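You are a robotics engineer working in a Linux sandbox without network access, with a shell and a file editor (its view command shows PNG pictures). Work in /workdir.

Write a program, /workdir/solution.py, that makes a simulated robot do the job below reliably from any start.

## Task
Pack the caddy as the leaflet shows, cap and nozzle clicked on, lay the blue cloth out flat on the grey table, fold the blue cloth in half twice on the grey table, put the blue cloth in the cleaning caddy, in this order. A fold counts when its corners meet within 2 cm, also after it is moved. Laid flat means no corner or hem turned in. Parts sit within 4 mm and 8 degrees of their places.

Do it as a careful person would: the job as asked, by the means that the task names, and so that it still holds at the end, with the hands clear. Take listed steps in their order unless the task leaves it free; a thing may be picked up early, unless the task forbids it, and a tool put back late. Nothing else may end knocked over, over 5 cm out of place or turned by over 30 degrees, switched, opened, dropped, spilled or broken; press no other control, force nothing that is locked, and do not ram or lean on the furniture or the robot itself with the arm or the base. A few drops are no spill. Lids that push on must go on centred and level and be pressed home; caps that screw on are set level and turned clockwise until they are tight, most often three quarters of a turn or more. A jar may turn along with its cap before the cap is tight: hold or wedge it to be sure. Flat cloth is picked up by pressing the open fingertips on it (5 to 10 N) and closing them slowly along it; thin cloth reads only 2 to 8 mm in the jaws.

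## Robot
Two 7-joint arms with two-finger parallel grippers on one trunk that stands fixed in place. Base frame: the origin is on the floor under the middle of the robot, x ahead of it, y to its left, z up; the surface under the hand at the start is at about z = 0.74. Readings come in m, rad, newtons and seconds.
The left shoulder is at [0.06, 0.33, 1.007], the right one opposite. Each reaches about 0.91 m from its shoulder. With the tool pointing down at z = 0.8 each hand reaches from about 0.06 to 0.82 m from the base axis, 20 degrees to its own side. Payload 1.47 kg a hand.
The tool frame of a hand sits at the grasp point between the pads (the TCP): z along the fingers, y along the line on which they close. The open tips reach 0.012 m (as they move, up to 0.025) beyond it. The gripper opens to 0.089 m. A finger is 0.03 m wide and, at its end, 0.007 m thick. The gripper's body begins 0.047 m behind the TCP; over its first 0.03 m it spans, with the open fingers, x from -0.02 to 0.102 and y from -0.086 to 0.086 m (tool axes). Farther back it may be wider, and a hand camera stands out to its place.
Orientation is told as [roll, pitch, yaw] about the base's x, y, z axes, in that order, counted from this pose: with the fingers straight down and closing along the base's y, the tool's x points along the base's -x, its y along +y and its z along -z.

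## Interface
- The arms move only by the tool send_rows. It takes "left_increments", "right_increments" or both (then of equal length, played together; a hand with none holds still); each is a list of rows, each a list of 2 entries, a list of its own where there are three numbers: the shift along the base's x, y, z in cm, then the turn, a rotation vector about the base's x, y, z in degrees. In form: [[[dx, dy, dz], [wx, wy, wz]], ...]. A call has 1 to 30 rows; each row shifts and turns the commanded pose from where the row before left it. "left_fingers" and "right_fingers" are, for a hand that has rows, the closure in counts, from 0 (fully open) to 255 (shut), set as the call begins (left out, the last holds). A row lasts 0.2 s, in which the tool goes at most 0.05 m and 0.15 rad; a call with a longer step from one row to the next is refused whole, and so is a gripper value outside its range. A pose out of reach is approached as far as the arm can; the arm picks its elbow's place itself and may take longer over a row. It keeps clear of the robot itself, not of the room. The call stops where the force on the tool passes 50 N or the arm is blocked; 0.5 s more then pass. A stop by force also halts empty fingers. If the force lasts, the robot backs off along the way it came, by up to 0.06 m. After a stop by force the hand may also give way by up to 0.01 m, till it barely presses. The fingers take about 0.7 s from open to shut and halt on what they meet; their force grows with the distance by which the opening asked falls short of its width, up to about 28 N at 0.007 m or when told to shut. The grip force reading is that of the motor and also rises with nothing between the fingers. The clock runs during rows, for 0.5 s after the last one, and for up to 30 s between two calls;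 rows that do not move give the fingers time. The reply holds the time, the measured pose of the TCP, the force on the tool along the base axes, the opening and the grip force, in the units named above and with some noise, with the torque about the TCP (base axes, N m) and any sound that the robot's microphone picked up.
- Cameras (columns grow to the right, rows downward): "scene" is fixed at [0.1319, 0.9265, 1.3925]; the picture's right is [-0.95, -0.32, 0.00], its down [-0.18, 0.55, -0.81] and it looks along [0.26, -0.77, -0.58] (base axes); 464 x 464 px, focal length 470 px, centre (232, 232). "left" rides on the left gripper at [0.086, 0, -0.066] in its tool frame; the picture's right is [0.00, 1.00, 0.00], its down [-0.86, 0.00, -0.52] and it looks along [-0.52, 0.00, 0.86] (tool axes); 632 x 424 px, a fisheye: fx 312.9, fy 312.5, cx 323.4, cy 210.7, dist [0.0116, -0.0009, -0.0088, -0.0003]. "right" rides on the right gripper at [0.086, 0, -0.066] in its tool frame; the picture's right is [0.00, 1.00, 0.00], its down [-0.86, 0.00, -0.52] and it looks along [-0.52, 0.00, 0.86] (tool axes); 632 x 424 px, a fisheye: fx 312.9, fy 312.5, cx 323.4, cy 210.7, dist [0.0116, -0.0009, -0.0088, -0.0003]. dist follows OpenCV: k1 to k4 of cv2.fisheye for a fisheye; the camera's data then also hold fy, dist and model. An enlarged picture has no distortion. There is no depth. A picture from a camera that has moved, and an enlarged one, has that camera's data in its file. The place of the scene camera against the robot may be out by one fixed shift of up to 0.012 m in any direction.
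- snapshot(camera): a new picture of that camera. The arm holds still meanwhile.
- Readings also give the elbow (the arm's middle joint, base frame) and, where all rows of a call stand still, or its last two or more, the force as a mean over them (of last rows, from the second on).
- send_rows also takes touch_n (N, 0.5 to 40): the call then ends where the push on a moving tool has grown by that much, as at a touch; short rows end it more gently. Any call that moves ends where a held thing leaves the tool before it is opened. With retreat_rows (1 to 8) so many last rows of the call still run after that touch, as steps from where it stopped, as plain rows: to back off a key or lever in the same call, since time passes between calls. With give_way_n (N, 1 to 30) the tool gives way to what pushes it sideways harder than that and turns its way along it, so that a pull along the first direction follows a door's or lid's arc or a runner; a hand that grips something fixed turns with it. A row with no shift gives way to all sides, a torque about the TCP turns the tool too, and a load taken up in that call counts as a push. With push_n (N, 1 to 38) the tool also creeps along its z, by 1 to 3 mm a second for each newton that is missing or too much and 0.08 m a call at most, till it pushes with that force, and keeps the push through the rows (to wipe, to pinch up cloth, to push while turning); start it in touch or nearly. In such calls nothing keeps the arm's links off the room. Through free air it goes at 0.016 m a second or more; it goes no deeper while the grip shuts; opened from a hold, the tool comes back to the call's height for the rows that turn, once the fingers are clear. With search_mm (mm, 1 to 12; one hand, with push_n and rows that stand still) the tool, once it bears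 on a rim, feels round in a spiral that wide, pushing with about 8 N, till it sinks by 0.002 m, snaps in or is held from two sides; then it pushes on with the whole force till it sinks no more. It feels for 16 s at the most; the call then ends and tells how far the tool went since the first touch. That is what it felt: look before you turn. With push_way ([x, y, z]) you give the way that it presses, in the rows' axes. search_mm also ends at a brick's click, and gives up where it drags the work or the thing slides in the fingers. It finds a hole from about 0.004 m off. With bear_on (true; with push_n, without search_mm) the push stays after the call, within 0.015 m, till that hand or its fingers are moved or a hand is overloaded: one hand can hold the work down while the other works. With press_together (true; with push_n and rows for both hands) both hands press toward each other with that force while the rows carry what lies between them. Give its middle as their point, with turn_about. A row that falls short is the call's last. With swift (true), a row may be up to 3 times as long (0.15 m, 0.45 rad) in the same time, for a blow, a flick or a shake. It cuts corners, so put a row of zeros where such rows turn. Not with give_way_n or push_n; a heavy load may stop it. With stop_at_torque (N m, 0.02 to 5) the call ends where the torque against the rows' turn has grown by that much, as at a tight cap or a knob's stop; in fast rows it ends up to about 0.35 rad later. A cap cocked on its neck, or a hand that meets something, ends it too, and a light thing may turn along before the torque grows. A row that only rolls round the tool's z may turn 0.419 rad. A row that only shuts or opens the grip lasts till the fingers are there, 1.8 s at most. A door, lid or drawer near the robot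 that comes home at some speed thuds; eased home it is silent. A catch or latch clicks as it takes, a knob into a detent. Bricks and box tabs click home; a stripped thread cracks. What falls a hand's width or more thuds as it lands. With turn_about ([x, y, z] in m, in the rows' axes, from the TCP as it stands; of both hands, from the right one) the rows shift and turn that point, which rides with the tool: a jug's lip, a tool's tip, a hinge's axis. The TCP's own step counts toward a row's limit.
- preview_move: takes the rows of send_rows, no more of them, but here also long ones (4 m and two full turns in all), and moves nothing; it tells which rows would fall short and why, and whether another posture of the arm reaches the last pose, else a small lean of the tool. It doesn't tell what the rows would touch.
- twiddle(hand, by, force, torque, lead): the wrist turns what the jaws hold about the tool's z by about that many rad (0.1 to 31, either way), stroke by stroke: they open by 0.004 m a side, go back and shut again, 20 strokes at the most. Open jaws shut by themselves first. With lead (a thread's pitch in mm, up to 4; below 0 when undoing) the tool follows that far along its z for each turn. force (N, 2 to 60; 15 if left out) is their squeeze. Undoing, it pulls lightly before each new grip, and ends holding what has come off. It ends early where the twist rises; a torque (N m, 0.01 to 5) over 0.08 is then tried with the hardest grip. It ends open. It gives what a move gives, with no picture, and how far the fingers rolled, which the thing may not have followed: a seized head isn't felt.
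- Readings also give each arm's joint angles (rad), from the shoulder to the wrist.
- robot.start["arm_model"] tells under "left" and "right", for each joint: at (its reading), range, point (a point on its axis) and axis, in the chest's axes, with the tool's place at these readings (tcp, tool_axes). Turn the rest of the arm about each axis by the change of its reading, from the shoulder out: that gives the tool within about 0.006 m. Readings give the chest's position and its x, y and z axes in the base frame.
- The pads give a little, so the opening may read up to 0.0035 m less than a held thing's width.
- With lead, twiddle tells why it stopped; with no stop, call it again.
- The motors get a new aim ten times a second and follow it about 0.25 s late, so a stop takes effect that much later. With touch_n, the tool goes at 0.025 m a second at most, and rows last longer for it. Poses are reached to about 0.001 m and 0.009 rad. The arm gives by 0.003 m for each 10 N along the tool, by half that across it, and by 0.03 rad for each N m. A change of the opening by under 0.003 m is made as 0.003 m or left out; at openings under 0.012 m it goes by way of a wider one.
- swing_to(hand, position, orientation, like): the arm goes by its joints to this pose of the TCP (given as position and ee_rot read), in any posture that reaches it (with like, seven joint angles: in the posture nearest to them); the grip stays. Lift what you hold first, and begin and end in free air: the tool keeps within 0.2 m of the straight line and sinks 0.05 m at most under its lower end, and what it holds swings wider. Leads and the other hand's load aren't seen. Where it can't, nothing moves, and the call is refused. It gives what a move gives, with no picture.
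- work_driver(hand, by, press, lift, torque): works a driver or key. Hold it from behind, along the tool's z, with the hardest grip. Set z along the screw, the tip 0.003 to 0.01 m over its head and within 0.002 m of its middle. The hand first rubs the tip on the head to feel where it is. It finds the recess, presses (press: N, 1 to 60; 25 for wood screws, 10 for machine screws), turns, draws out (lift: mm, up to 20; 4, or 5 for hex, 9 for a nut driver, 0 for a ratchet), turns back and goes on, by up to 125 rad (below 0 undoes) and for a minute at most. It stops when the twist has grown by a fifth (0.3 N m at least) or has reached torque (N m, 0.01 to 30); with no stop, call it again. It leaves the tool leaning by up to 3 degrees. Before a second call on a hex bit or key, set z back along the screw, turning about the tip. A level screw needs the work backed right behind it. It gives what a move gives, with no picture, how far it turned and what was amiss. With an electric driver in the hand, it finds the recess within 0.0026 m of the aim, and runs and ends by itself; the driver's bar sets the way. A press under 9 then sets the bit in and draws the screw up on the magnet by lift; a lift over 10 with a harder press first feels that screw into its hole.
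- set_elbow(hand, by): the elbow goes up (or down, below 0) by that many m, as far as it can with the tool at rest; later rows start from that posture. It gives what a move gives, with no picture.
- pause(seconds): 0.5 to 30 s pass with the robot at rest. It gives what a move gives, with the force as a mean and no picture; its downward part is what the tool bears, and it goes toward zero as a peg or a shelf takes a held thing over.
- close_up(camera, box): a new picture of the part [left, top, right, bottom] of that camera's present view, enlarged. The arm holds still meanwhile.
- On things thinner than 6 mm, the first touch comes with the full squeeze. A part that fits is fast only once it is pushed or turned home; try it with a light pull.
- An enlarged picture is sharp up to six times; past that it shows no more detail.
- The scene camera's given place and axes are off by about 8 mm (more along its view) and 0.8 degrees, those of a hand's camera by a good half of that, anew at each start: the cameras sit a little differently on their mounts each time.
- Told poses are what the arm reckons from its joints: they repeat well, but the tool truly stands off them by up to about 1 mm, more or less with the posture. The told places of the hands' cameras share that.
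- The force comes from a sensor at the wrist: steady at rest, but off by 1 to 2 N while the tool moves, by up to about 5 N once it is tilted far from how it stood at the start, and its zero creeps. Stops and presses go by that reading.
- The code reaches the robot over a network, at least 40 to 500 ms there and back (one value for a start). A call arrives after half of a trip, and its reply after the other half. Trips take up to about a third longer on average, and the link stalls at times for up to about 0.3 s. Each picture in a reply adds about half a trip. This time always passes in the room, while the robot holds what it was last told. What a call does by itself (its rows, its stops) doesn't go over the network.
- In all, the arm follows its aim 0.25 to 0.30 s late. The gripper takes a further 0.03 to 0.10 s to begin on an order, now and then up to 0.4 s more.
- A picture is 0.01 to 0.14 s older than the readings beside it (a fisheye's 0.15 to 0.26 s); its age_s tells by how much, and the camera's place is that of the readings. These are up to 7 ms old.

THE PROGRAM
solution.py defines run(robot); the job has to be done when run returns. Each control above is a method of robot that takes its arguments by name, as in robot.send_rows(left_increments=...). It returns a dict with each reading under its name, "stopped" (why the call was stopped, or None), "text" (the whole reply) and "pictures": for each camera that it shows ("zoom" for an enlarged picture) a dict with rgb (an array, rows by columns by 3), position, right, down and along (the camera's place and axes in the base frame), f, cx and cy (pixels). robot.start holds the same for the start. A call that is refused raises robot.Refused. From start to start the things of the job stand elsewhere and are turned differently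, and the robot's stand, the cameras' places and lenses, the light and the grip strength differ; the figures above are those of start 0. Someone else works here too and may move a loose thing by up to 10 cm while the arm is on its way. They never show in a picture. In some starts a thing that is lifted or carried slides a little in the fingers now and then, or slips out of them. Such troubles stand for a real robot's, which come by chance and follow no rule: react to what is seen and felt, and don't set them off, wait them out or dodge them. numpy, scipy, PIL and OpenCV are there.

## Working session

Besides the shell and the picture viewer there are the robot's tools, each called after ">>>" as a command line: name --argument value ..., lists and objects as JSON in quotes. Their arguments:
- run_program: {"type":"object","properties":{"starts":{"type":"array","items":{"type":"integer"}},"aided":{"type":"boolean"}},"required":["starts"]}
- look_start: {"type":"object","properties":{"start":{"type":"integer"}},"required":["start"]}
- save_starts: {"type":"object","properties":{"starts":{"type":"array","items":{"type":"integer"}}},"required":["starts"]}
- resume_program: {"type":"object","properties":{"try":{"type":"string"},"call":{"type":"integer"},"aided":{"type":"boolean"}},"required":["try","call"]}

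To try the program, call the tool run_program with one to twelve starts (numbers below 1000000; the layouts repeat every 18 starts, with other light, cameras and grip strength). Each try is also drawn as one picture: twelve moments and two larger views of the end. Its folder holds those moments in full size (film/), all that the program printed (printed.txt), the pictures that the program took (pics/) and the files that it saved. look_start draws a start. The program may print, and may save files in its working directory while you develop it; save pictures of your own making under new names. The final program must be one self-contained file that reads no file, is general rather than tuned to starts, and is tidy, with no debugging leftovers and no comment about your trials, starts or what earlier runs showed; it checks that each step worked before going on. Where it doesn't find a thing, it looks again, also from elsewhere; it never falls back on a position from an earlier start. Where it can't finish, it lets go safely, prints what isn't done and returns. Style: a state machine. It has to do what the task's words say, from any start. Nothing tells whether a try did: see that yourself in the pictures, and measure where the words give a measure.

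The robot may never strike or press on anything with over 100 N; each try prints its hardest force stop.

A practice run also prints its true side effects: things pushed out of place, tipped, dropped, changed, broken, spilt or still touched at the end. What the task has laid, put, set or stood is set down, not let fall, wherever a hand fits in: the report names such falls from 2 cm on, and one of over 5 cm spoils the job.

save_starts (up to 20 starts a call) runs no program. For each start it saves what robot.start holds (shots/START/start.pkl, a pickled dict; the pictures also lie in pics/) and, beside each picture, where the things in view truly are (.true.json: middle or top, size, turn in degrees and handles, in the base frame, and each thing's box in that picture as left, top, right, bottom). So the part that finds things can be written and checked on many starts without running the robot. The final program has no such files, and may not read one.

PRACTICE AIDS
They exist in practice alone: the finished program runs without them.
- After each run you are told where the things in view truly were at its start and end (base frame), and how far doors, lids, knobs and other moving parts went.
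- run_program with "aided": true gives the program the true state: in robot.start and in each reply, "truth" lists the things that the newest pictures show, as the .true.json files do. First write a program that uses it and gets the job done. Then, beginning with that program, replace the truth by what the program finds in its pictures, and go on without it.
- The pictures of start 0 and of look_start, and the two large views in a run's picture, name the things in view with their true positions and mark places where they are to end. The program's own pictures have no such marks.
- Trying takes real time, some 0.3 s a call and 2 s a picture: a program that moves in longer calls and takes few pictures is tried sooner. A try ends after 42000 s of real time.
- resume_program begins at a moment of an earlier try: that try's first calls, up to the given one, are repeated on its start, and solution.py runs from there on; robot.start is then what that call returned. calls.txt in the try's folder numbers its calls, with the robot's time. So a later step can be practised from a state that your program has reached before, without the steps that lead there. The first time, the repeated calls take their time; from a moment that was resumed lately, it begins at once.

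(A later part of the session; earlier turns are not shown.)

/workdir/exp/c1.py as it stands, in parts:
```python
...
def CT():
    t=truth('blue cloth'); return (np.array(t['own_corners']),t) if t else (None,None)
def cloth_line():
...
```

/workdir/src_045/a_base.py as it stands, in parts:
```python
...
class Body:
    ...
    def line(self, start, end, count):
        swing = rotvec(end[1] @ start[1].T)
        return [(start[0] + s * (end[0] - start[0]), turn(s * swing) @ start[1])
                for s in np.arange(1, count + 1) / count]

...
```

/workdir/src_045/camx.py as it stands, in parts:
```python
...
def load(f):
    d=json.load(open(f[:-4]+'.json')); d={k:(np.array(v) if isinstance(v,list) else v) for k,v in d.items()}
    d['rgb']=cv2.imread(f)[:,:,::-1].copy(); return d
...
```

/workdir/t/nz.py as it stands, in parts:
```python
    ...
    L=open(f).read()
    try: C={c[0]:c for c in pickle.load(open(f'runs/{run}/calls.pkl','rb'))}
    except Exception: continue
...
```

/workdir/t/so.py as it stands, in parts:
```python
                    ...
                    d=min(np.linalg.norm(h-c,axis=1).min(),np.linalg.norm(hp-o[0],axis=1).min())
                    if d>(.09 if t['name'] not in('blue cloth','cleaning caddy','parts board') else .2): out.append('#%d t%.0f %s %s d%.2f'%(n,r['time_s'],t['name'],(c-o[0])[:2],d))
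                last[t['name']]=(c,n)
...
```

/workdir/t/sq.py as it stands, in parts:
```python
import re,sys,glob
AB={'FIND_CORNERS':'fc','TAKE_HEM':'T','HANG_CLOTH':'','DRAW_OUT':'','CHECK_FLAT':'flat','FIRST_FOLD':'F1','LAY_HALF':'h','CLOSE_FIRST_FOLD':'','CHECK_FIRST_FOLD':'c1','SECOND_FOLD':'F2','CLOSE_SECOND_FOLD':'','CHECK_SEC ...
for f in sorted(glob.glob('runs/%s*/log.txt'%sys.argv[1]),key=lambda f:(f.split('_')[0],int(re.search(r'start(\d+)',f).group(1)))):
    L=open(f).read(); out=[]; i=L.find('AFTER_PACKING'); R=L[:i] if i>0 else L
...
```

```bash
cd /workdir && cat > t/sp.py <<'E'
import pickle,re,sys,glob,numpy as np
np.set_printoptions(precision=0,suppress=True,linewidth=220)
# per run: corner offsets by layer (bottom..top) as (u: first fold's open side, v: second fold's open side, z)
A={}
for f in sorted(glob.glob('runs/%s*/log.txt'%sys.argv[1])):
    run=f.split('/')[1]; L=open(f).read(); C={c[0]:c for c in pickle.load(open(f'runs/{run}/calls.pkl','rb'))}
    def cloth(n):
        while n>0:
            t=[t for t in C[n][3].get('truth',[]) if t['name']=='blue cloth'] if n in C else []
            if t: return np.array(t[0]['own_corners']),np.array(t[0]['centre'])
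            n-=1
    at=lambda s:[int(x) for x in re.findall(r'#(\d+) t=\d+ real=\d+ '+s+' ',L)]
    if not at('CHECK_STOWED'): continue
    # layers: from the folds
    n1=at('SECOND_FOLD')[-1]; P,c=cloth(n1); near=np.argsort(P[:,0])[:2]; far=np.argsort(P[:,0])[2:]
    H=cloth(at('LAY_HALF')[-1])[0]; top=lambda pair:sorted(pair,key=lambda i:H[i,2])
    order=top(near)+top(far)[::-1]; line='%s %s'%(run[9:],''.join(map(str,order)))
    for tag,n in (('c2',at('PUSH_TO_EDGE')[0]),('end',max(C))):
        P,c=cloth(n); d=(P.mean(0)-c)*[1,1,0]; d/=np.linalg.norm(d); r=np.cross(d,[0,0,1]); u=(d-r)/2**.5; v=(d+r)/2**.5
        Q=1000*(P[order]-P[order[0]])@np.array([u,v,[0,0,1]]).T; A.setdefault(tag,[]).append(Q)
        D=np.linalg.norm(Q[:,None]-Q,axis=-1); i,j=np.unravel_index(D.argmax(),D.shape)
        line+=' %s u%s v%s z%s %d(%d%d)'%(tag,Q[1:,0].round().astype(int).tolist(),Q[1:,1].round().astype(int).tolist(),Q[1:,2].round().astype(int).tolist(),round(D.max()),i,j)
    print(line.replace(', ',','))
for tag,Q in A.items(): Q=np.array(Q); print(tag,'mean',Q.mean(0)[1:].T.round().tolist(),'sd',Q.std(0)[1:].T.round().tolist())
E
python t/sp.py 045
```

```text
36 3012 c2 u[7,-4,-2] v[6,1,-1] z[1,6,7] 14(13) end u[0,-13,-13] v[10,2,0] z[1,8,11] 19(13)
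38 3012 c2 u[6,-4,-1] v[8,5,1] z[2,13,14] 15(13) end u[-1,-8,-8] v[3,-1,-6] z[1,12,14] 17(03)
39 3012 c2 u[4,-2,3] v[4,1,-3] z[3,13,13] 14(03) end u[1,-3,-1] v[2,-2,-7] z[5,14,16] 18(03)
40 0123 c2 u[-10,0,-16] v[-4,2,-16] z[2,5,23] 32(03) end u[-6,0,-13] v[4,4,-5] z[1,6,15] 20(03)
42 3012 c2 u[5,-2,2] v[6,7,4] z[1,13,13] 15(02) end u[1,0,2] v[0,-1,-3] z[5,10,11] 11(03)
47 3012 c2 u[7,-7,-6] v[8,5,5] z[1,3,5] 14(12) end u[1,-16,-15] v[3,1,0] z[3,11,12] 19(02)
48 3012 c2 u[1,-4,-4] v[6,10,10] z[2,9,12] 16(03) end u[1,-7,-8] v[4,3,2] z[11,17,18] 20(03)
50 3012 c2 u[-2,-14,-11] v[4,2,-1] z[2,10,20] 23(03) end u[-2,-14,-15] v[6,4,0] z[7,11,14] 20(03)
51 3012 c2 u[5,-8,-8] v[5,8,7] z[1,9,14] 18(13) end u[1,-12,-12] v[7,7,5] z[2,10,11] 18(02)
52 3012 c2 u[1,-6,-3] v[1,-1,-4] z[3,13,15] 16(03) end u[-1,-7,-5] v[0,-2,-5] z[2,12,13] 15(03)
53 3012 c2 u[2,-8,-2] v[4,6,4] z[1,13,13] 16(02) end u[1,-11,-8] v[2,3,-2] z[2,12,14] 17(02)
c2 mean [[2.0, -5.0, -4.0], [4.0, 4.0, 0.0], [2.0, 10.0, 14.0]] sd [[5.0, 4.0, 5.0], [3.0, 3.0, 7.0], [1.0, 4.0, 5.0]]
end mean [[-0.0, -8.0, -9.0], [4.0, 2.0, -2.0], [4.0, 11.0, 14.0]] sd [[2.0, 5.0, 5.0], [3.0, 3.0, 4.0], [3.0, 3.0, 2.0]]
```

```bash
cd /workdir && cat > t/sp2.py <<'E'
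import pickle,re,sys,glob,numpy as np
for f in sorted(glob.glob('runs/%s*/log.txt'%sys.argv[1])):
    run=f.split('/')[1]; L=open(f).read(); C={c[0]:c for c in pickle.load(open(f'runs/{run}/calls.pkl','rb'))}
    def cloth(n):
        while n>0:
            t=[t for t in C[n][3].get('truth',[]) if t['name']=='blue cloth'] if n in C else []
            if t: return np.array(t[0]['own_corners']),np.array(C[n][3]['right_position'] if 'right_position' in C[n][3] else C[n-1][3]['right_position'])
            n-=1
    at=lambda s:[int(x) for x in re.findall(r'#(\d+) t=\d+ real=\d+ '+s+' ',L)]
    if not at('CHECK_SECOND_FOLD'): continue
    n1=at('SECOND_FOLD')[-1]; P,_=cloth(n1); near=np.argsort(P[:,0])[:2]; far=np.argsort(P[:,0])[2:]
    H=cloth(at('LAY_HALF')[-1])[0]; top=lambda pair:sorted(pair,key=lambda i:H[i,2]); order=top(near)+top(far)[::-1]
    n2=at('CLOSE_SECOND_FOLD')[-1]
    end=(P[far].mean(0)-P[near].mean(0))*[1,1,0]; end/=np.linalg.norm(end); u=np.cross(end,[0,0,1]); o=P[order[0]]
    s=''
    for tag,n in (('c1',n1),('pinch',n2),('up',n2+1),('down',n2+3),('wiped',n2+4)):
        Q,h=cloth(n); s+=' %s %s'%(tag,np.round(1000*(Q[order]-o)@u).astype(int).tolist())+(' h%d'%round(1000*(h-o)@u) if tag!='c1' else '')
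    print(run[9:],s.replace(', ',','))
E
python t/sp2.py 045
```

```text
Traceback (most recent call last):
  File "/workdir/t/sp2.py", line 11, in <module>
    n1=at('SECOND_FOLD')[-1]; P,_=cloth(n1); near=np.argsort(P[:,0])[:2]; far=np.argsort(P[:,0])[2:]
                                  ~~~~~^^^^
  File "/workdir/t/sp2.py", line 7, in cloth
    if t: return np.array(t[0]['own_corners']),np.array(C[n][3]['right_position'] if 'right_position' in C[n][3] else C[n-1][3]['right_position'])
                                                                                                                      ~~~~~~~~~^^^^^^^^^^^^^^^^^^
KeyError: 'right_position'
```

```bash
cd /workdir && ls && wc -l src/*.py && cat mkp.sh && cat exp/c1.py exp/full.py && cat t/ed.py
```

```text
__pycache__
exp
lc.sh
lg.sh
mk.sh
mkp.sh
mkx.sh
mont.py
pics
runs
s2.sh
s3.sh
shots
solution.py
src
src_045
src_0800
src_1130
src_1600
start0
summ.sh
t
tab.py
v
   265 src/a_base.py
   247 src/a_old.py
   225 src/b_sight.py
   423 src/c_parts.py
    14 src/camx.py
   141 src/d_room.py
    40 src/dev.py
    51 src/dev2.py
   183 src/e_plan.py
   382 src/f_cloth.py
   516 src/g_pack.py
   471 src/h_fold.py
    11 src/i_run.py
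    57 src/xlib.py
  3026 total
#!/bin/bash
cd /workdir; cat src/a_base.py src/b_*.py src/c_parts.py src/d_room.py src/e_*.py src/f_*.py src/g_*.py src/h_*.py src/i_run.py src/dev.py src/dev2.py "$@" 2>/dev/null > solution.py; python3 -m py_compile solution.py
def ti(v): return np.round(1000*np.asarray(v)).astype(int)
def CT():
    t=truth('blue cloth'); return (np.array(t['own_corners']),t) if t else (None,None)
def cloth_line():
    C,t=CT()
    if C is None: return ''
    d=lambda i,j:np.linalg.norm(C[i]-C[j]); sp=max(d(i,j) for i in range(4) for j in range(4))
    s='open %.2f top %d '%(t['lies_open'],1000*(t['top_z']-.74))
    if sp<.1: m=at_height(C.mean(0),C[:,2].min()); return s+'SPREAD xy %d 3d %d %s at %s'%(1000*max(np.linalg.norm((p-q)[:2]) for p in C for q in C),1000*sp,ti(C-m).tolist(),ti(m))
    for a,b,c,e in((0,3,1,2),(0,1,3,2)):
        if d(a,b)+d(c,e)<.15: return s+'MISS %d %d %s %s'%(1000*d(a,b),1000*d(c,e),ti(C[b]-C[a]),ti(C[e]-C[c]))
    return s+'C %s'%ti(C-[0,0,.74]).tolist()
def cerr(c):
    C,t=CT()
    if c is None: return 'None'
    if C is None: return '?'
    e=np.linalg.norm((C-c.point)[:,:2],axis=1); return ('C%d%s'%(e.argmin(),ti(c.point-C[e.argmin()])[:2]) if e.min()<.025 else '--')+' s%.2f'%c.score
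def _quad(s,q,*a): say('      quad',None if q is None else 'len %s dents %s tips %s %s'%(ti(q.lengths),ti(q.dents),ti(np.linalg.norm(q.tips-q.points,axis=1)),[cerr(Corner(p,0,0))[:-6] for p in q.points]),'#%d'%_N[0])
wrap(Folder,'look_at_folded',_quad)
wrap(Folder,'holds_cloth',lambda s,r,hs:say('      holds',[(h[0],round(1000*s.body.gap(h),1),round(float(s.body.at(h)[2]),4)) for h in hs]))
wrap(ClothPlanner,'strip_place',lambda s,r,*a:say('      strip',r.middle-.087*r.out,'turn %d'%np.degrees(azimuth_of(-r.out))))
wrap(ClothPlanner,'stowing',lambda s,r,*a:say('      stow way %d own %s cam %d ease %.2f'%(np.degrees(azimuth_of(r[1])),np.sign(s.room.slabs[CADDY].own(s.room.slabs[CADDY].centre+r[1]))[:2],np.degrees(azimuth_of(r[0][0][1][:,0])),s.ease([{'right':r[0]}],.04)[0])))
CLOTHLIM=[4,260]
def drive2(job,state,stop=None):
    try:
        while state and state.__name__!=stop:
            b=job.body; n=state.__name__
            if n=='after_packing': job.t0=b.reading['time_s']
            if hasattr(job,'t0'):
                say('#%d t=%.0f real=%.0f %s'%(_N[0],b.reading['time_s'],time.time()-_T0,n.upper()),'gaps %.1f %.1f apart %d'%(1000*b.gap('left'),1000*b.gap('right'),1000*np.linalg.norm(b.at('left')-b.at('right'))),cloth_line())
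                if b.reading['time_s']-job.t0>CLOTHLIM[1] or job.attempts['find two corners of the cloth']>CLOTHLIM[0]: raise GiveUp('dev limit')
            else:
                h=job.trip.hand if job.trip else 'left'
                say('#%d t=%.1f real=%.0f %s %s | %s %s gap %.1f'%(_N[0],b.reading['time_s'],time.time()-_T0,n.upper(),getattr(job.part,'name',''),h[0],b.at(h),1000*b.gap(h)))
                if b.reading['time_s']>LIMIT[0] or sum(job.attempts.values())>LIMIT[1] or any(v>LIMIT[2] for k,v in job.attempts.items() if k.startswith('find')):
                    say('GIVEUP dev limit',dict(job.attempts)); print('RIGID LIMIT',job.part.name)
                    if job.held is not None: raise GiveUp('holding')
                    state=job.after_packing; continue
            try: state=state()
            except GiveUp as e:
                if hasattr(job,'t0'): raise
                say('GIVEUP',e); print('GIVEUP',e); state=job.after_packing
    except GiveUp as e: say('GIVEUP',e); print('GIVEUP',e)
    finally: pickle.dump(_VIEWS,open('views.pkl','wb'))
    print(len(job.room.packed),'packed',job.steps_done,'done t=%.0f'%job.body.reading['time_s'],cloth_line()[:60])
class ClothOnly(Folder):
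    def next_part(self): return self.after_packing
wrap(Outline,'square_corner',lambda s,r,*a:say('      square',cerr(r),'blunt %d'%(1000*s.distance_to(r.point)) if r else '',cloth_line()[14:],'#%d'%_N[0]))
wrap(Worker,'confirm_slab',lambda s,r,sl,*a:hasattr(s,'t0') and say('      confirm',r,'%.2f'%s.room.slabs[sl].score,s.room.slabs[sl].centre,(truth('cleaning caddy') or {}).get('centre')))
def rep(j,tag): say('      REP',tag,'gap %.1f z %.3f'%(1000*j.body.gap('right'),j.body.at('right')[2]),cloth_line())
wrap(Folder,'see_pinch',lambda s,r,h,*a:say('      pinch',h,cerr(r),'#%d'%_N[0]))
def _ch(s,r,pl,o):
    al=sorted([*s.whole_hems(o),*s.part_hems(o)],key=lambda h:-h[0])
    say('      choose',r.__name__,[(h[0],cerr(p),'' if p.at_corner else 'P') for h,p in s.pinches.items()],*(['out %d'%np.degrees(azimuth_of(s.hem.out)),ti(s.hem.middle)[:2]] if s.hem else []),'#%d'%_N[0],'top',*['%.2f/%d %s %s;'%(m,w,cerr(p['left'])[:2],cerr(p['right'])[:2]) for m,w,p,_ in al[:3]])
wrap(Folder,'choose_hem',_ch)
wrap(Folder,'see_overhang',lambda s,r,e:say('      overhang',None if r is None else ti(r)[:2],'expected',ti(e)[:2],'tip',ti(s.body.at('right')-under_edge(.194,0,.7205)[0]),'C',ti(CT()[0]).tolist() if CT()[0] is not None else '','#%d'%_N[0]))
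class Variant(Folder):
    def take_hem(self):
        if START%2 and self.hem.out[0]<0 and not self.hem.short_hand:
            for p in self.pinches.values(): p.inset=.03
            say('      inset 30')
        return Folder.take_hem(self)
CLOTHLIM[:]=[5,340]
def experiment(robot):
    j=Variant(robot); drive2(j,j.look_round)
def sub(f,a,b,n=1):
    s=open(f).read(); assert s.count(a)>=1,(f,a); open(f,'w').write(s.replace(a,b) if n==0 else s.replace(a,b,n))
def func(f,name,new):
    """replace a def (method or function) by new text"""
    import re
    s=open(f).read(); m=re.search(r'^( *)def %s\('%name,s,re.M); assert m,(f,name); ind=len(m.group(1)); lines=s[m.start():].split('\n'); k=1
    while k<len(lines) and (not lines[k].strip() or len(lines[k])-len(lines[k].lstrip())>ind): k+=1
    while not lines[k-1].strip(): k-=1
    open(f,'w').write(s[:m.start()]+new.strip('\n')+'\n'+'\n'.join(lines[k:]))
A,B,C,D,E,F,G,H=['/workdir/src/'+n+'.py' for n in('a_base','b_sight','c_parts','d_room','e_plan','f_cloth','g_pack','h_fold')]
```

```bash
cd /workdir && cat src/h_fold.py
```

```text
# ---------------------------------------------------------------- folding the cloth

STEPS = ("pack the caddy", "lay the cloth out flat", "fold the cloth once", "fold the cloth twice", "put the cloth in the caddy")


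class Folder(Packer):
    """The states that lay the cloth flat, fold it twice and put it in the caddy."""

    def __init__(self, robot):
        super().__init__(robot)
        self.hem = self.quad = self.flap = self.open_side = self.overhanging = None
        self.pinches, self.lower_corners, self.misleading = {}, {}, []
        self.cloth_centre, self.shear, self.steps_done = np.array([0.44, 0.0, TABLE]), 0.0, 0

    def after_packing(self):
        self.steps_done = 1
        if self.room.cloth.any():
            self.cloth_centre = GRID[self.room.cloth].mean(0)
        return self.find_corners

    def go(self, routes, step=Body.STEP, gap=None, **options):
        gaps = None if gap is None else dict.fromkeys(routes, gap)
        return self.body.follow(self.body.through(routes, step), gaps, **options)

    def shift(self, hands, shifts, step=Body.STEP, gap=None, **options):
        """Moves the hands through places that are given from where each of them is."""
        return self.go({hand: [(self.body.at(hand) + shift, None) for shift in shifts] for hand in hands}, step, gap, **options)

    def holds_cloth(self, hands):
        return all(0.0008 < self.body.gap(hand) < 0.016 for hand in hands)

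    def planner(self):
        return ClothPlanner(self.body, self.room)

    def outline(self, hand, point, radius):
        return Outline(self.cameras.look(hand, point + radius * SPOKES, 0.0))

    def note_cloth(self, outline):
        """Takes the cloth's place from an outline, and tells whether that is where it was expected."""
        before = self.cloth_centre
        if outline.area > 0.005:
            self.cloth_centre = at_height(outline.points.mean(0), TABLE)
            self.room.cloth = paint(np.zeros(GRID.shape[:2], np.float32), outline.points, 1) > 0
        return outline.area > 0.005 and np.linalg.norm(self.cloth_centre - before) < 0.06

    def look_at_folded(self, radius):
        """The cloth's four sides as seen from straight above; the other hand meanwhile looks where the caddy is."""
        for _ in range(3):
            x, y, _ = self.cloth_centre
            caddy = self.room.slabs[CADDY].centre
            self.travel({"left": overhead(x, y, 0.99 + radius, 20), "right": overhead(caddy[0], min(caddy[1], y - 0.33))},
                        gaps=dict.fromkeys(HANDS, FULL_GAP))
            outline = self.outline("left", self.cloth_centre, radius)
            if outline.seen.mean() < 0.9:
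                outline = Outline(self.cameras.look("left"))
            if self.note_cloth(outline):
                break
        self.see_slab(CADDY, self.cameras.look("right"))
        return outline.quad

    def hover(self, poses, gap=FULL_GAP):
        return self.travel({hand: (at_height(p, 0.86), R) for hand, (p, R) in poses.items()}, gaps=dict.fromkeys(poses, gap))

    def see_pinch(self, hand, pinch, within):
        return self.outline(hand, pinch.point, within + 0.045).pinch_near(pinch, within)

    def still_there(self, hand, corner):
        """Whether a close look shows a corner of the folded cloth where it was."""
        points = self.outline(hand, corner.point, 0.07).points
        return np.linalg.norm(points[(points @ corner.outward).argmax()] - corner.point) < 0.025

    def trust(self, pinch):
        """A place's score, less for each time that a try near it came to nothing."""
        return pinch.score - 0.5 * sum(np.linalg.norm(pinch.point - point) < 0.015 for point in self.misleading)

    def find_corners(self):
        """Looks at the crumpled cloth from both sides, and picks two places on one hem to lift it by."""
        self.attempt("find two corners of the cloth", 12)
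        x, y, _ = self.cloth_centre
        self.room.cloth_top, self.steps_done = TABLE + 0.075, 1
        self.travel({hand: overhead(x, y + 0.15 * side, 1.14, 22) for hand, side in SIDE.items()},
                    gaps=dict.fromkeys(HANDS, FULL_GAP))
        wide = {hand: self.cameras.look(hand) for hand in HANDS}
        self.see_slab(CADDY, wide["right"])
        self.see_slab(BOARD, wide["left"])
        whole = max((Outline(view) for view in wide.values()), key=lambda outline: outline.area)
        if not self.note_cloth(whole):
            return self.find_corners if whole.area > 0.005 else self.find_cloth
        planner = self.planner()
        if planner.flat_place(1)[1] < 0.006 and BOARD in self.room.slabs and not self.attempts["make room for the cloth"]:
            return self.widen_gap
        return self.choose_hem(planner, {hand: Outline(self.cameras.look(hand, whole.points[::10], 0.02)) for hand in HANDS})

    def whole_hems(self, outlines):
        """Pairs of corners, with how likely each is the two ends of a hem that runs counter-clockwise (1)
        or clockwise (-1) from the right hand's to the left hand's."""
        outline = outlines["left"]
        for left, right, way in product(*(outlines[hand].corners[:5] for hand in HANDS), (1, -1)):
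            start, apart = outline.index_of(right.point), np.linalg.norm(left.point - right.point)
            length = way * (outline.index_of(left.point) - start) % len(outline.points)
            if 250 < length < 400 and 0.15 < apart < CLOTH_SIDE + 0.02 and left.point[1] > right.point[1] - 0.08:
                pinches = {"left": left.pinch(left.edges[int(way < 0)]), "right": right.pinch(right.edges[int(way > 0)])}
                trusts, straight = [self.trust(pinch) for pinch in pinches.values()], apart > max(0.32, length / 1100)
                wheeled = abs(unit(left.point - right.point)[0])
                merit = (min(trusts) + 0.3 * sum(trusts) + (0.6 - 0.6 * wheeled if straight else -0.3 - 0.6 * (way < 0))
                         - 50 * max(outline.hollow(start, way * length) - 0.012, 0) - 0.02 * max(length - 365, 0))
                yield merit, way, pinches, 0.135

    def part_hems(self, outlines):
        """Corners, each with a place some way along a hem that leads off from it, and how likely that is one free hem."""
        for (hand, outline), way in product(outlines.items(), (1, -1)):
            spin = -SIDE[hand] * way
            for corner, length in product(outline.corners[:3], range(150, 300, 10)):
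                start = outline.index_of(corner.point)
                held, short = corner.pinch(corner.edges[int(spin > 0)]), outline.hem_at(start + spin * length, spin)
                if short and (held.point - short.point)[1] * SIDE[hand] > -0.05:
                    merit = (self.trust(held) + self.trust(short) + length / 400 + 0.3 - 0.4 * (way < 0)
                             - 40 * max(outline.hollow(start, spin * length) - 0.005, 0))
                    yield 0.2 * merit, way, {hand: held, other(hand): short}, max(0.0004 * length, 0.08)

    def choose_hem(self, planner, outlines):
        """Takes the likeliest hem that the hands can get at and lift, and finds where it is to be laid;
        the cloth is first drawn clear where the only good ones lie too close to something."""
        places, crowded = {}, None
        hems = sorted([*self.whole_hems(outlines), *self.part_hems(outlines)], key=lambda hem: -hem[0])
        for merit, way, pinches, half in hems[:80]:
            if crowded and merit < 0.9:
                break
            short_hand = next((hand for hand in HANDS if not pinches[hand].at_corner), None)
            if way not in places:
                places[way], _ = planner.flat_place(way)
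            self.hem, self.pinches = replace(places[way], half=half, short_hand=short_hand), pinches
            poses, _ = holding_poses(pinches)
            routes = {hand: [pinches[hand].pose()] + route for hand, route in hoisting(poses, self.hem).items()}
            if hands_apart(poses) > 0.025 and planner.ease([routes], 0.04, 0.11)[0] > 0.02:
                return self.take_hem
            free = {hand: pinch for hand, pinch in pinches.items() if planner.free_run(*pinch.pose(), np.zeros((1, 3)))}
            if len(free) == 1 and merit > 0.33 and not crowded and self.attempts["draw the cloth clear"] < 3:
                crowded = self.hem, free
        if crowded is None:
            return self.find_corners
        self.hem, self.pinches = crowded
        return self.draw_clear

    def draw_clear(self):
        """Presses the fingertips on the place that is free, and draws the cloth towards that hand's side."""
        self.attempt("draw the cloth clear", 3)
        (hand, pinch), = self.pinches.items()
        p, R = pinch.pose(0.02, -0.008)
        shifts = np.linspace(0, 0.085, 18)[:, None] * unit(SIDE[hand] * self.hem.line + 2 * (self.hem.middle - self.cloth_centre))
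        way = shifts[max(self.planner().free_run(p, R, shifts) - 1, 0)]
        if self.hover({hand: (p, R)}, 0.02) and self.see_pinch(hand, pinch, 0.025):
            self.go({hand: [(p + z * UP, R) for z in (0.06, 0.03, 0.008)]}, 0.02)
            self.go({hand: [(p, R)] * 3}, push_n=5)
            self.shift([hand], [way], 0.008, push_n=5)
            self.shift([hand], [0.02 * UP, 0.08 * UP], 0.02)
            self.cloth_centre = self.cloth_centre + way / 2
        return self.find_corners

    def find_cloth(self):
        x, y = LOOKOUTS[self.attempt("find the cloth", 6) % len(LOOKOUTS)]
        self.note_cloth(Outline(self.look_down_on(x, y)))
        return self.find_corners

    def widen_gap(self):
        """Pushes the end of the board that is in the cloth's way a little aside."""
        self.attempt("make room for the cloth", 1)
        board = self.room.slabs[BOARD]
        side = np.sign(board.own(self.room.slabs[CADDY].centre)[0])
        self.push_board(side, {along: 5 * board.place([0, along, 0])[1] for along in (-0.11, -0.08, 0.08, 0.11)}, 0.06)
        return self.find_corners

    def pinch_hem(self, pinches):
        """Pinches those places after a close look, and tells whether all are then held; if not, none is."""
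        todo = {hand: pinch for hand, pinch in pinches.items() if not self.holds_cloth([hand])}
        for gap, outside, within in ((0.04, 0.005, 0.025), (0.05, 0.01, 0.04)):
            if not self.hover({hand: pinch.pose() for hand, pinch in todo.items()}, gap):
                break
            seen = {hand: self.see_pinch(hand, pinch, within) for hand, pinch in todo.items()}
            if None in seen.values():
                self.misleading += [todo[hand].point for hand in todo if seen[hand] is None]
                break
            poses = {hand: pinch.pose(gap, outside) for hand, pinch in seen.items()}
            self.go({hand: [(p + 0.06 * UP, R), (p + 0.03 * UP, R), (p + 0.008 * UP, R)] for hand, (p, R) in poses.items()}, 0.02)
            self.go({hand: [pose] * 3 for hand, pose in poses.items()}, push_n=7)
            self.shift(seen, [0.0005 * UP] * 2, gap=0)
            todo = {hand: seen[hand] for hand in seen if not self.holds_cloth([hand])}
            if not todo:
                return True
            self.shift(todo, [0.02 * UP, 0.06 * UP], 0.02)
        self.misleading += [pinch.point for pinch in todo.values()]
        for hand in set(pinches) - set(todo):
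            self.body.move(hand, at_height(self.body.at(hand), 0.803), step=0.02)
            self.let_cloth_go([hand], pinches[hand].out)
        return False

    def let_cloth_go(self, hands, out):
        """Opens while moving outward, so that the pinched pleat unrolls."""
        self.shift(hands, [0.05 * out, 0.05 * out + 0.03 * UP], 0.025, 0.05)

    def take_hem(self):
        poses, first = holding_poses(self.pinches)
        if first is not None:
            if not self.pinch_hem({first: self.pinches[first]}):
                return self.find_corners
            self.shift([first], [poses[first][0] - self.pinches[first].pose()[0]], 0.02)
        return self.hang_cloth if self.pinch_hem(self.pinches) else self.find_corners

    def hang_cloth(self):
        """Lifts the cloth till it hangs free, and stretches the hem between the hands."""
        self.attempt("lay the cloth flat", 7)
        self.go(hoisting({hand: self.body.pose(hand) for hand in HANDS}, self.hem))
        self.go(replace(self.hem, half=0.175).routes(LAYING[:1]), touch_n=2)
        return self.draw_out

    def draw_out(self):
        """Draws the hanging cloth out over the table; one that is held short of a corner goes that much less to that side."""
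        half = np.linalg.norm(self.body.at("left") - self.body.at("right")) / 2 - 0.002
        aside = SIDE.get(self.hem.short_hand, 0) * (half - Hem.half) * self.hem.line
        self.go(replace(self.hem, middle=self.hem.middle + aside, half=half).routes(LAYING), 0.035)
        self.let_cloth_go(HANDS, self.hem.out)
        self.cloth_centre, self.misleading = self.hem.middle, []
        return self.check_flat

    def check_flat(self):
        self.quad = self.look_at_folded(0.24)
        if self.quad is None or not self.quad.is_flat(0.009 + 0.0015 * self.attempts["lay the cloth flat"]):
            return self.find_corners
        self.room.cloth_top, self.steps_done = TABLE + 0.03, 2
        return self.first_fold

    def first_fold(self):
        """Lifts the cloth by its near hem and lays half of it down, turned so that the hands can later take an end."""
        self.attempt("fold the cloth", 5)
        out = self.quad.normal(-heading(0))
        line = np.cross(out, UP)
        self.hem = self.planner().strip_place()
        corners = {hand: self.quad.corner(out + side * line) for hand, side in SIDE.items()}
        far = [self.quad.corner(side * line - out).point for side in SIDE.values()]
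        self.shear = (corners["left"].point + corners["right"].point - far[0] - far[1]) @ unit(far[0] - far[1]) / 2
        self.pinches = {hand: corners[hand].pinch(-side * line) for hand, side in SIDE.items()}
        if self.shear < 0:
            self.pinches["left"].inset = LIMP_INSET
        if not self.pinch_hem(self.pinches):
            return self.check_flat
        self.hem.half = np.linalg.norm(self.body.at("left") - self.body.at("right")) / 2
        lifted = Hem(self.quad.centre, line, out, self.hem.half)
        rising, turning = lifted.routes([(0.07, 1.0), (0.04, HANG + 0.01)]), wheeling(lifted.poses(0.04, HANG + 0.01), self.hem.poses(*HALVING[0]))
        self.go({hand: [(self.body.at(hand) + 0.03 * UP, None)] + rising[hand] + turning[hand] for hand in HANDS}, 0.035)
        return self.lay_half

    def lay_half(self):
        """Drags the lower hem over the table till its corners trail, lays half of the cloth down and looks where they
        lie; it is lifted again if one of them is turned in."""
        hem, tries = self.hem, self.attempt("lay half of the cloth down", 15)
        self.body.still(HANDS, 2)
        self.go(hem.routes(HALVING[1:]), 0.03)
        if not self.holds_cloth(HANDS):
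            return self.put_cloth_down
        self.lower_corners, whole = {}, True
        for hand, side in SIDE.items():
            expected = Corner(hem.middle + side * CLOTH_SIDE / 2 * hem.line, np.array([-hem.out, -side * hem.line]))
            outline = self.outline(hand, expected.point, 0.09)
            seen = outline.square_corner(expected, 0.05)
            self.lower_corners[hand] = (seen or expected).point
            whole &= seen is not None and outline.distance_to(seen.point) < 0.013
        if whole or tries % 3 == 0:
            return self.close_first_fold
        self.go(hem.routes([(-0.1, 0.95), (0.0, 1.1), HALVING[0]]), 0.035)
        return self.lay_half

    def put_cloth_down(self):
        """Lets a cloth that one hand has lost down on the table, to be laid out anew."""
        self.go({hand: [(at_height(self.body.at(hand), 0.815), None)] for hand in HANDS}, 0.03)
        self.let_cloth_go(HANDS, self.hem.out)
        self.cloth_centre = self.hem.middle
        return self.find_corners

    def close_first_fold(self):
        """Brings the held corners down on the lower ones, sharing out the cloth's skew; the lower layer is left
        standing out a little at the far end."""
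        targets = [self.lower_corners[hand] + self.shear / 2 * side * self.hem.out
                   + (max(self.shear / 2, 0.002) - side * self.pinches[hand].inset) * self.hem.line for hand, side in SIDE.items()]
        line = unit(at_height(targets[0] - targets[1], 0))
        self.hem = Hem(np.mean(targets, axis=0), line, np.cross(UP, line), self.hem.half)
        self.go(self.hem.routes([(-0.057, 0.825), (-0.045, 0.81)]), 0.02)
        self.let_cloth_go(HANDS, self.hem.out)
        self.cloth_centre, self.open_side = self.hem.middle - CLOTH_SIDE / 4 * self.hem.out, self.hem.out
        return self.check_first_fold

    def check_first_fold(self):
        self.quad = self.look_at_folded(0.22)
        if self.quad is None or not self.quad.measures(CLOTH_SIDE + 0.004, CLOTH_SIDE / 2, 0.022):
            return self.find_corners
        self.steps_done, self.open_side = 3, self.quad.normal(self.open_side)
        return self.second_fold

    def second_fold(self):
        """Ploughs up both layers at the far end, with the outer fingers on the table."""
        self.attempt("fold the cloth again", 6)
        end, gap = self.quad.normal(np.cross(UP, self.open_side)), 0.048
        corner, across = self.quad.corner(self.open_side + 2 * end), np.cross(end, UP)
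        lean = turn(np.radians(4) * np.cross(UP, end))
        tips = {hand: (at_height(place + 0.005 * end, TABLE + 0.0003), lean @ tool_axes(azimuth_of(camera)))
                for hand, (place, camera) in side_by_side(corner.point, end, across).items()}
        poses = {hand: (by_tip(tip, R, gap, end), R) for hand, (tip, R) in tips.items()}
        self.hover({hand: (p + (0.02 if hand == "right" else 0.1) * R[:, 0], R) for hand, (p, R) in poses.items()})
        if not self.still_there("right", corner):
            return self.check_first_fold
        self.go({hand: [(p + 0.07 * UP, R), (p + 0.012 * UP, R), (p + 0.003 * UP, R)] for hand, (p, R) in poses.items()}, 0.025, gap)
        if not all(self.body.is_at(hand, p + 0.003 * UP, R, 0.006) for hand, (p, R) in poses.items()):
            self.shift(HANDS, [0.08 * UP])
            return self.check_first_fold
        self.go({hand: [(p - 0.001 * UP, R)] * 3 for hand, (p, R) in poses.items()}, push_n=5)
        for share in (2 / 3, 1 / 3):
            self.shift(HANDS, [-gap / 6 * end], gap=share * gap, push_n=5)
        self.shift(HANDS, [-0.005 * end + 0.001 * UP] * 2, gap=0)
        if not self.holds_cloth(HANDS):
            self.shift(HANDS, [np.zeros(3), 0.02 * end + 0.01 * UP, 0.02 * end + 0.06 * UP], 0.02, 0.03)
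            return self.check_first_fold
        self.flap = (corner, end)
        return self.close_second_fold

    def close_second_fold(self):
        """Turns the end over, looks whether the strip has slid meanwhile, and wipes the held hems down on the near ones."""
        corner, end = self.flap
        across, target = np.cross(end, UP), self.quad.corner(self.open_side - 2 * end)
        goal = target.point + 0.047 * end + (self.body.at("right") - corner.point) @ across * across
        way = at_height(goal - self.body.at("right"), 0)
        self.shift(HANDS, [share * way + z * UP for share, z in ((0.02, 0.02), (0.2, 0.09), (0.5, 0.12), (0.8, 0.075))], 0.025)
        seen = self.outline("right", target.point, 0.08).square_corner(target, 0.03) or target
        way = at_height(goal + (seen.point - target.point) @ end * end, 0.781) - self.body.at("right")
        self.shift(HANDS, [way + 0.012 * end + 0.015 * UP, way], 0.02)
        self.shift(HANDS, [-0.065 * end, -0.07 * end + 0.03 * UP], 0.02, 0.03)
        self.go({hand: [(self.body.at(hand) + 0.06 * self.body.pose(hand)[1][:, 0] + 0.07 * UP, None)] for hand in HANDS})
        self.cloth_centre = target.point + CLOTH_SIDE / 4 * (end - across)
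        return self.check_second_fold

    def check_second_fold(self):
        self.quad = self.look_at_folded(0.15)
        if self.quad is None or not self.quad.measures(CLOTH_SIDE / 2 + 0.003, CLOTH_SIDE / 2 + 0.003, 0.025):
            return self.find_corners
        self.steps_done, self.open_side = 4, self.quad.normal(self.open_side)
        return self.push_to_edge

    def open_corner(self):
        """The corner of the twice folded cloth at which its own four corners lie."""
        return self.quad.corner(self.open_side + np.cross(self.open_side, UP))

    def push_to_edge(self):
        """The right hand's lower pad waits below the table's edge, and the left hand's open fingers push the folded
        cloth by its far side till its open corner stands out over that pad."""
        self.attempt("bring the cloth to the table's edge", 6)
        corner, forward = self.open_corner().point, self.quad.normal(np.cross(self.open_side, UP))
        back = np.mean([self.quad.corner(side * self.open_side - forward).point for side in (1, -1)], axis=0)
        touch, R = at_height(back - 0.011 * forward, TABLE + tip_length(FULL_GAP) + 0.0015), tool_axes(azimuth_of(-forward))

        def short_of_edge(point, x=NEAR_EDGE - OVERHANG):
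            return max((x - point[0]) / forward[0], 0) * forward

        def waiting(y, z=TABLE - 0.0195):
            return under_edge(NEAR_EDGE - 0.006, y + 0.011, z)

        beside = (corner + short_of_edge(corner))[1] - 0.04
        if not self.travel({"left": (at_height(touch - 0.016 * forward, 0.86), R), "right": waiting(beside, 0.82)},
                           gaps={"left": FULL_GAP, "right": 0.08}):
            return self.check_second_fold
        if not self.still_there("left", self.quad.corner(self.open_side - forward)):
            return self.check_second_fold
        self.go({"left": [(touch - 0.016 * forward + z * UP, R) for z in (0.02, 0.002, 0, 0)],
                 "right": [under_edge(0.191, beside, TABLE + z) for z in (0.015, -0.005)] + [waiting(beside)] * 2}, 0.02)
        push = short_of_edge(corner, NEAR_EDGE + 0.005)
        for _ in range(4):
            touch, corner = touch + push, corner + push
            self.go({"right": [waiting((corner + short_of_edge(corner))[1])], "left": [(touch, R)]}, 0.012 if push[0] < -0.03 else 0.005)
            self.cloth_centre = corner + CLOTH_SIDE / 4 * (-forward - self.open_side)
            corner = self.see_overhang(corner)
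            if corner is None:
                break
            push = short_of_edge(corner)
            if push[0] > -0.002:
                self.overhanging = corner
                return self.take_folded
        self.shift(HANDS, [0.1 * UP], 0.02)
        return self.check_second_fold

    def see_overhang(self, expected):
        """The open corner as the right hand sees it from the side: how near the layers reach, and how far to the right."""
        view = self.cameras.look("right", expected, 0.05)
        blue = cv2.morphologyEx(np.uint8(view.coloured("blue")), cv2.MORPH_OPEN, np.ones((3, 3)))
        points = view.on_level(np.argwhere(blue)[:, ::-1], CLOTH_LEVEL)
        points = points[np.linalg.norm(points - expected, axis=1) < 0.06]
        if len(points) < 100:
            return None
        x = points[:, 0].min()
        return np.array([x, points[points[:, 0] < x + 0.02, 1].min(), CLOTH_LEVEL])

    def take_folded(self):
        """Raises the pad under the open corner, slides it in while the left hand holds against, and takes the four
        layers by their faces; then lifts a little and looks whether one of them has stayed behind."""
        tries, corner = self.attempt("pick up the folded cloth", 4), self.overhanging
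        y, inside = corner[1] + 0.011, (NEAR_EDGE + 0.007, corner[1] + 0.011, TABLE + 0.005, 38)
        rising = [(NEAR_EDGE - 0.006, y, TABLE + z, lean) for z, lean in ((-0.019, 30), (-0.004, 33), (0.004, 38))]
        self.go({"right": [under_edge(*station) for station in rising + [inside]]}, 0.005)
        if not self.body.is_at("right", *under_edge(*inside), 0.004):
            self.shift(HANDS, [[-0.004, 0, 0.004], [-0.004, 0, 0.1]], 0.015)
            return self.check_second_fold
        for gap in (0.055, 0.035, 0.018, 0.0):
            self.go({"right": [under_edge(*inside, max(gap, 0.006))]}, gap=gap)
        self.shift(["left"], [[0.012, 0, 0], [0.012, 0, 0.1]], 0.025)
        p, R = self.body.pose("right")
        self.go({"right": [(p + [0.004, 0, 0.02], R), (p + [0.035, 0.012, 0.07], R)]}, 0.015)
        patch = corner + box_points((0.008, 0.022), (0.006, 0.018), (0, 0), 0.003)
        view = self.cameras.look("right", corner, 0.06)
        if self.holds_cloth(["right"]) and (tries > 2 or not np.nanmean(view.sample(view.coloured("blue"), patch)) > 0.5):
            return self.hoist_folded
        self.go({"right": [(p + [0.012, 0, 0.02], R), (p + [0.008, 0, 0.003], R)]}, 0.015)
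        self.shift(["right"], [np.zeros(3), [-0.03, 0, 0.012], [-0.04, 0, 0.08]], 0.015, 0.04)
        return self.check_second_fold

    def hoist_folded(self):
        """Lifts the cloth till it hangs by that corner."""
        p, R = self.body.pose("right")
        self.travel({"left": overhead(*LOOKOUTS[0])})
        hanging = p + [0.085, 0, 0.23]
        self.go({"right": [(p + [0.035, 0, 0.06], R), (hanging, tool_axes(-np.pi / 2)),
                           (at_height(hanging, STOWING[0][1]), None)]}, 0.03)
        return self.stow_folded

    def stow_folded(self):
        """Carries the cloth to the caddy, looks whether that is still in its place, and draws the cloth into its tray."""
        self.attempt("find the caddy's tray", 6)
        (route, way), before = self.planner().stowing(), self.room.slabs[CADDY].place(CADDY.outline)
        self.body.follow({"right": self.body.rows_along("right", self.body.way_round("right", *route[0]), 0.035)})
        self.body.still(["right"], 2)
        if not self.holds_cloth(["right"]):
            return self.find_corners
        view = self.cameras.look("right")
        self.confirm_slab(CADDY, view, view.coloured("blue")) or self.see_slab(CADDY, view)
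        if np.abs(self.room.slabs[CADDY].place(CADDY.outline) - before).max() > 0.012:
            return self.stow_folded
        self.go({"right": route}, 0.025)
        if not self.body.is_at("right", *route[-1], 0.015):
            raise GiveUp("the hand doesn't get down into the caddy's tray")
        self.shift(["right"], [0.012 * way + 0.004 * UP, 0.03 * way + 0.03 * UP, 0.03 * way + 0.08 * UP], 0.015, 0.035)
        return self.check_stowed

    def check_stowed(self):
        """Looks whether the cloth lies within the tray and still has its folded size."""
        caddy = self.room.slabs[CADDY]
        tray = caddy.place(CADDY.pockets[0].mean(0))
        self.travel({"right": overhead(*tray[:2], 1.1, 20)}, gaps={"right": FULL_GAP})
        outline = Outline(self.cameras.look("right", tray + 0.17 * SPOKES, 0.0), HOLE_FLOOR + 0.008)
        beyond = np.abs([caddy.own(point) - CADDY.pockets[0].mean(0) for point in outline.points[::10]]) - np.ptp(CADDY.pockets[0], axis=0) / 2
        if outline.area < 0.7 * (CLOTH_SIDE / 2) ** 2 or beyond[:, :2].max() > 0.015:
            raise GiveUp("the cloth doesn't lie within the caddy's tray")
        self.steps_done = 5
        return self.finish

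    def finish(self):
        for hand in HANDS:
            self.park(hand)

    def let_everything_go(self):
        """Lowers what the hands hold till it rests on something, opens them and takes them clear."""
        for hand in (hand for hand in HANDS if 0.0008 < self.body.gap(hand) < 0.055 and self.body.grips(hand)):
            self.body.move(hand, at_height(self.body.at(hand), LOW), step=0.01, touch_n=3)
            self.let_go(hand, FULL_GAP)
        self.finish()
```

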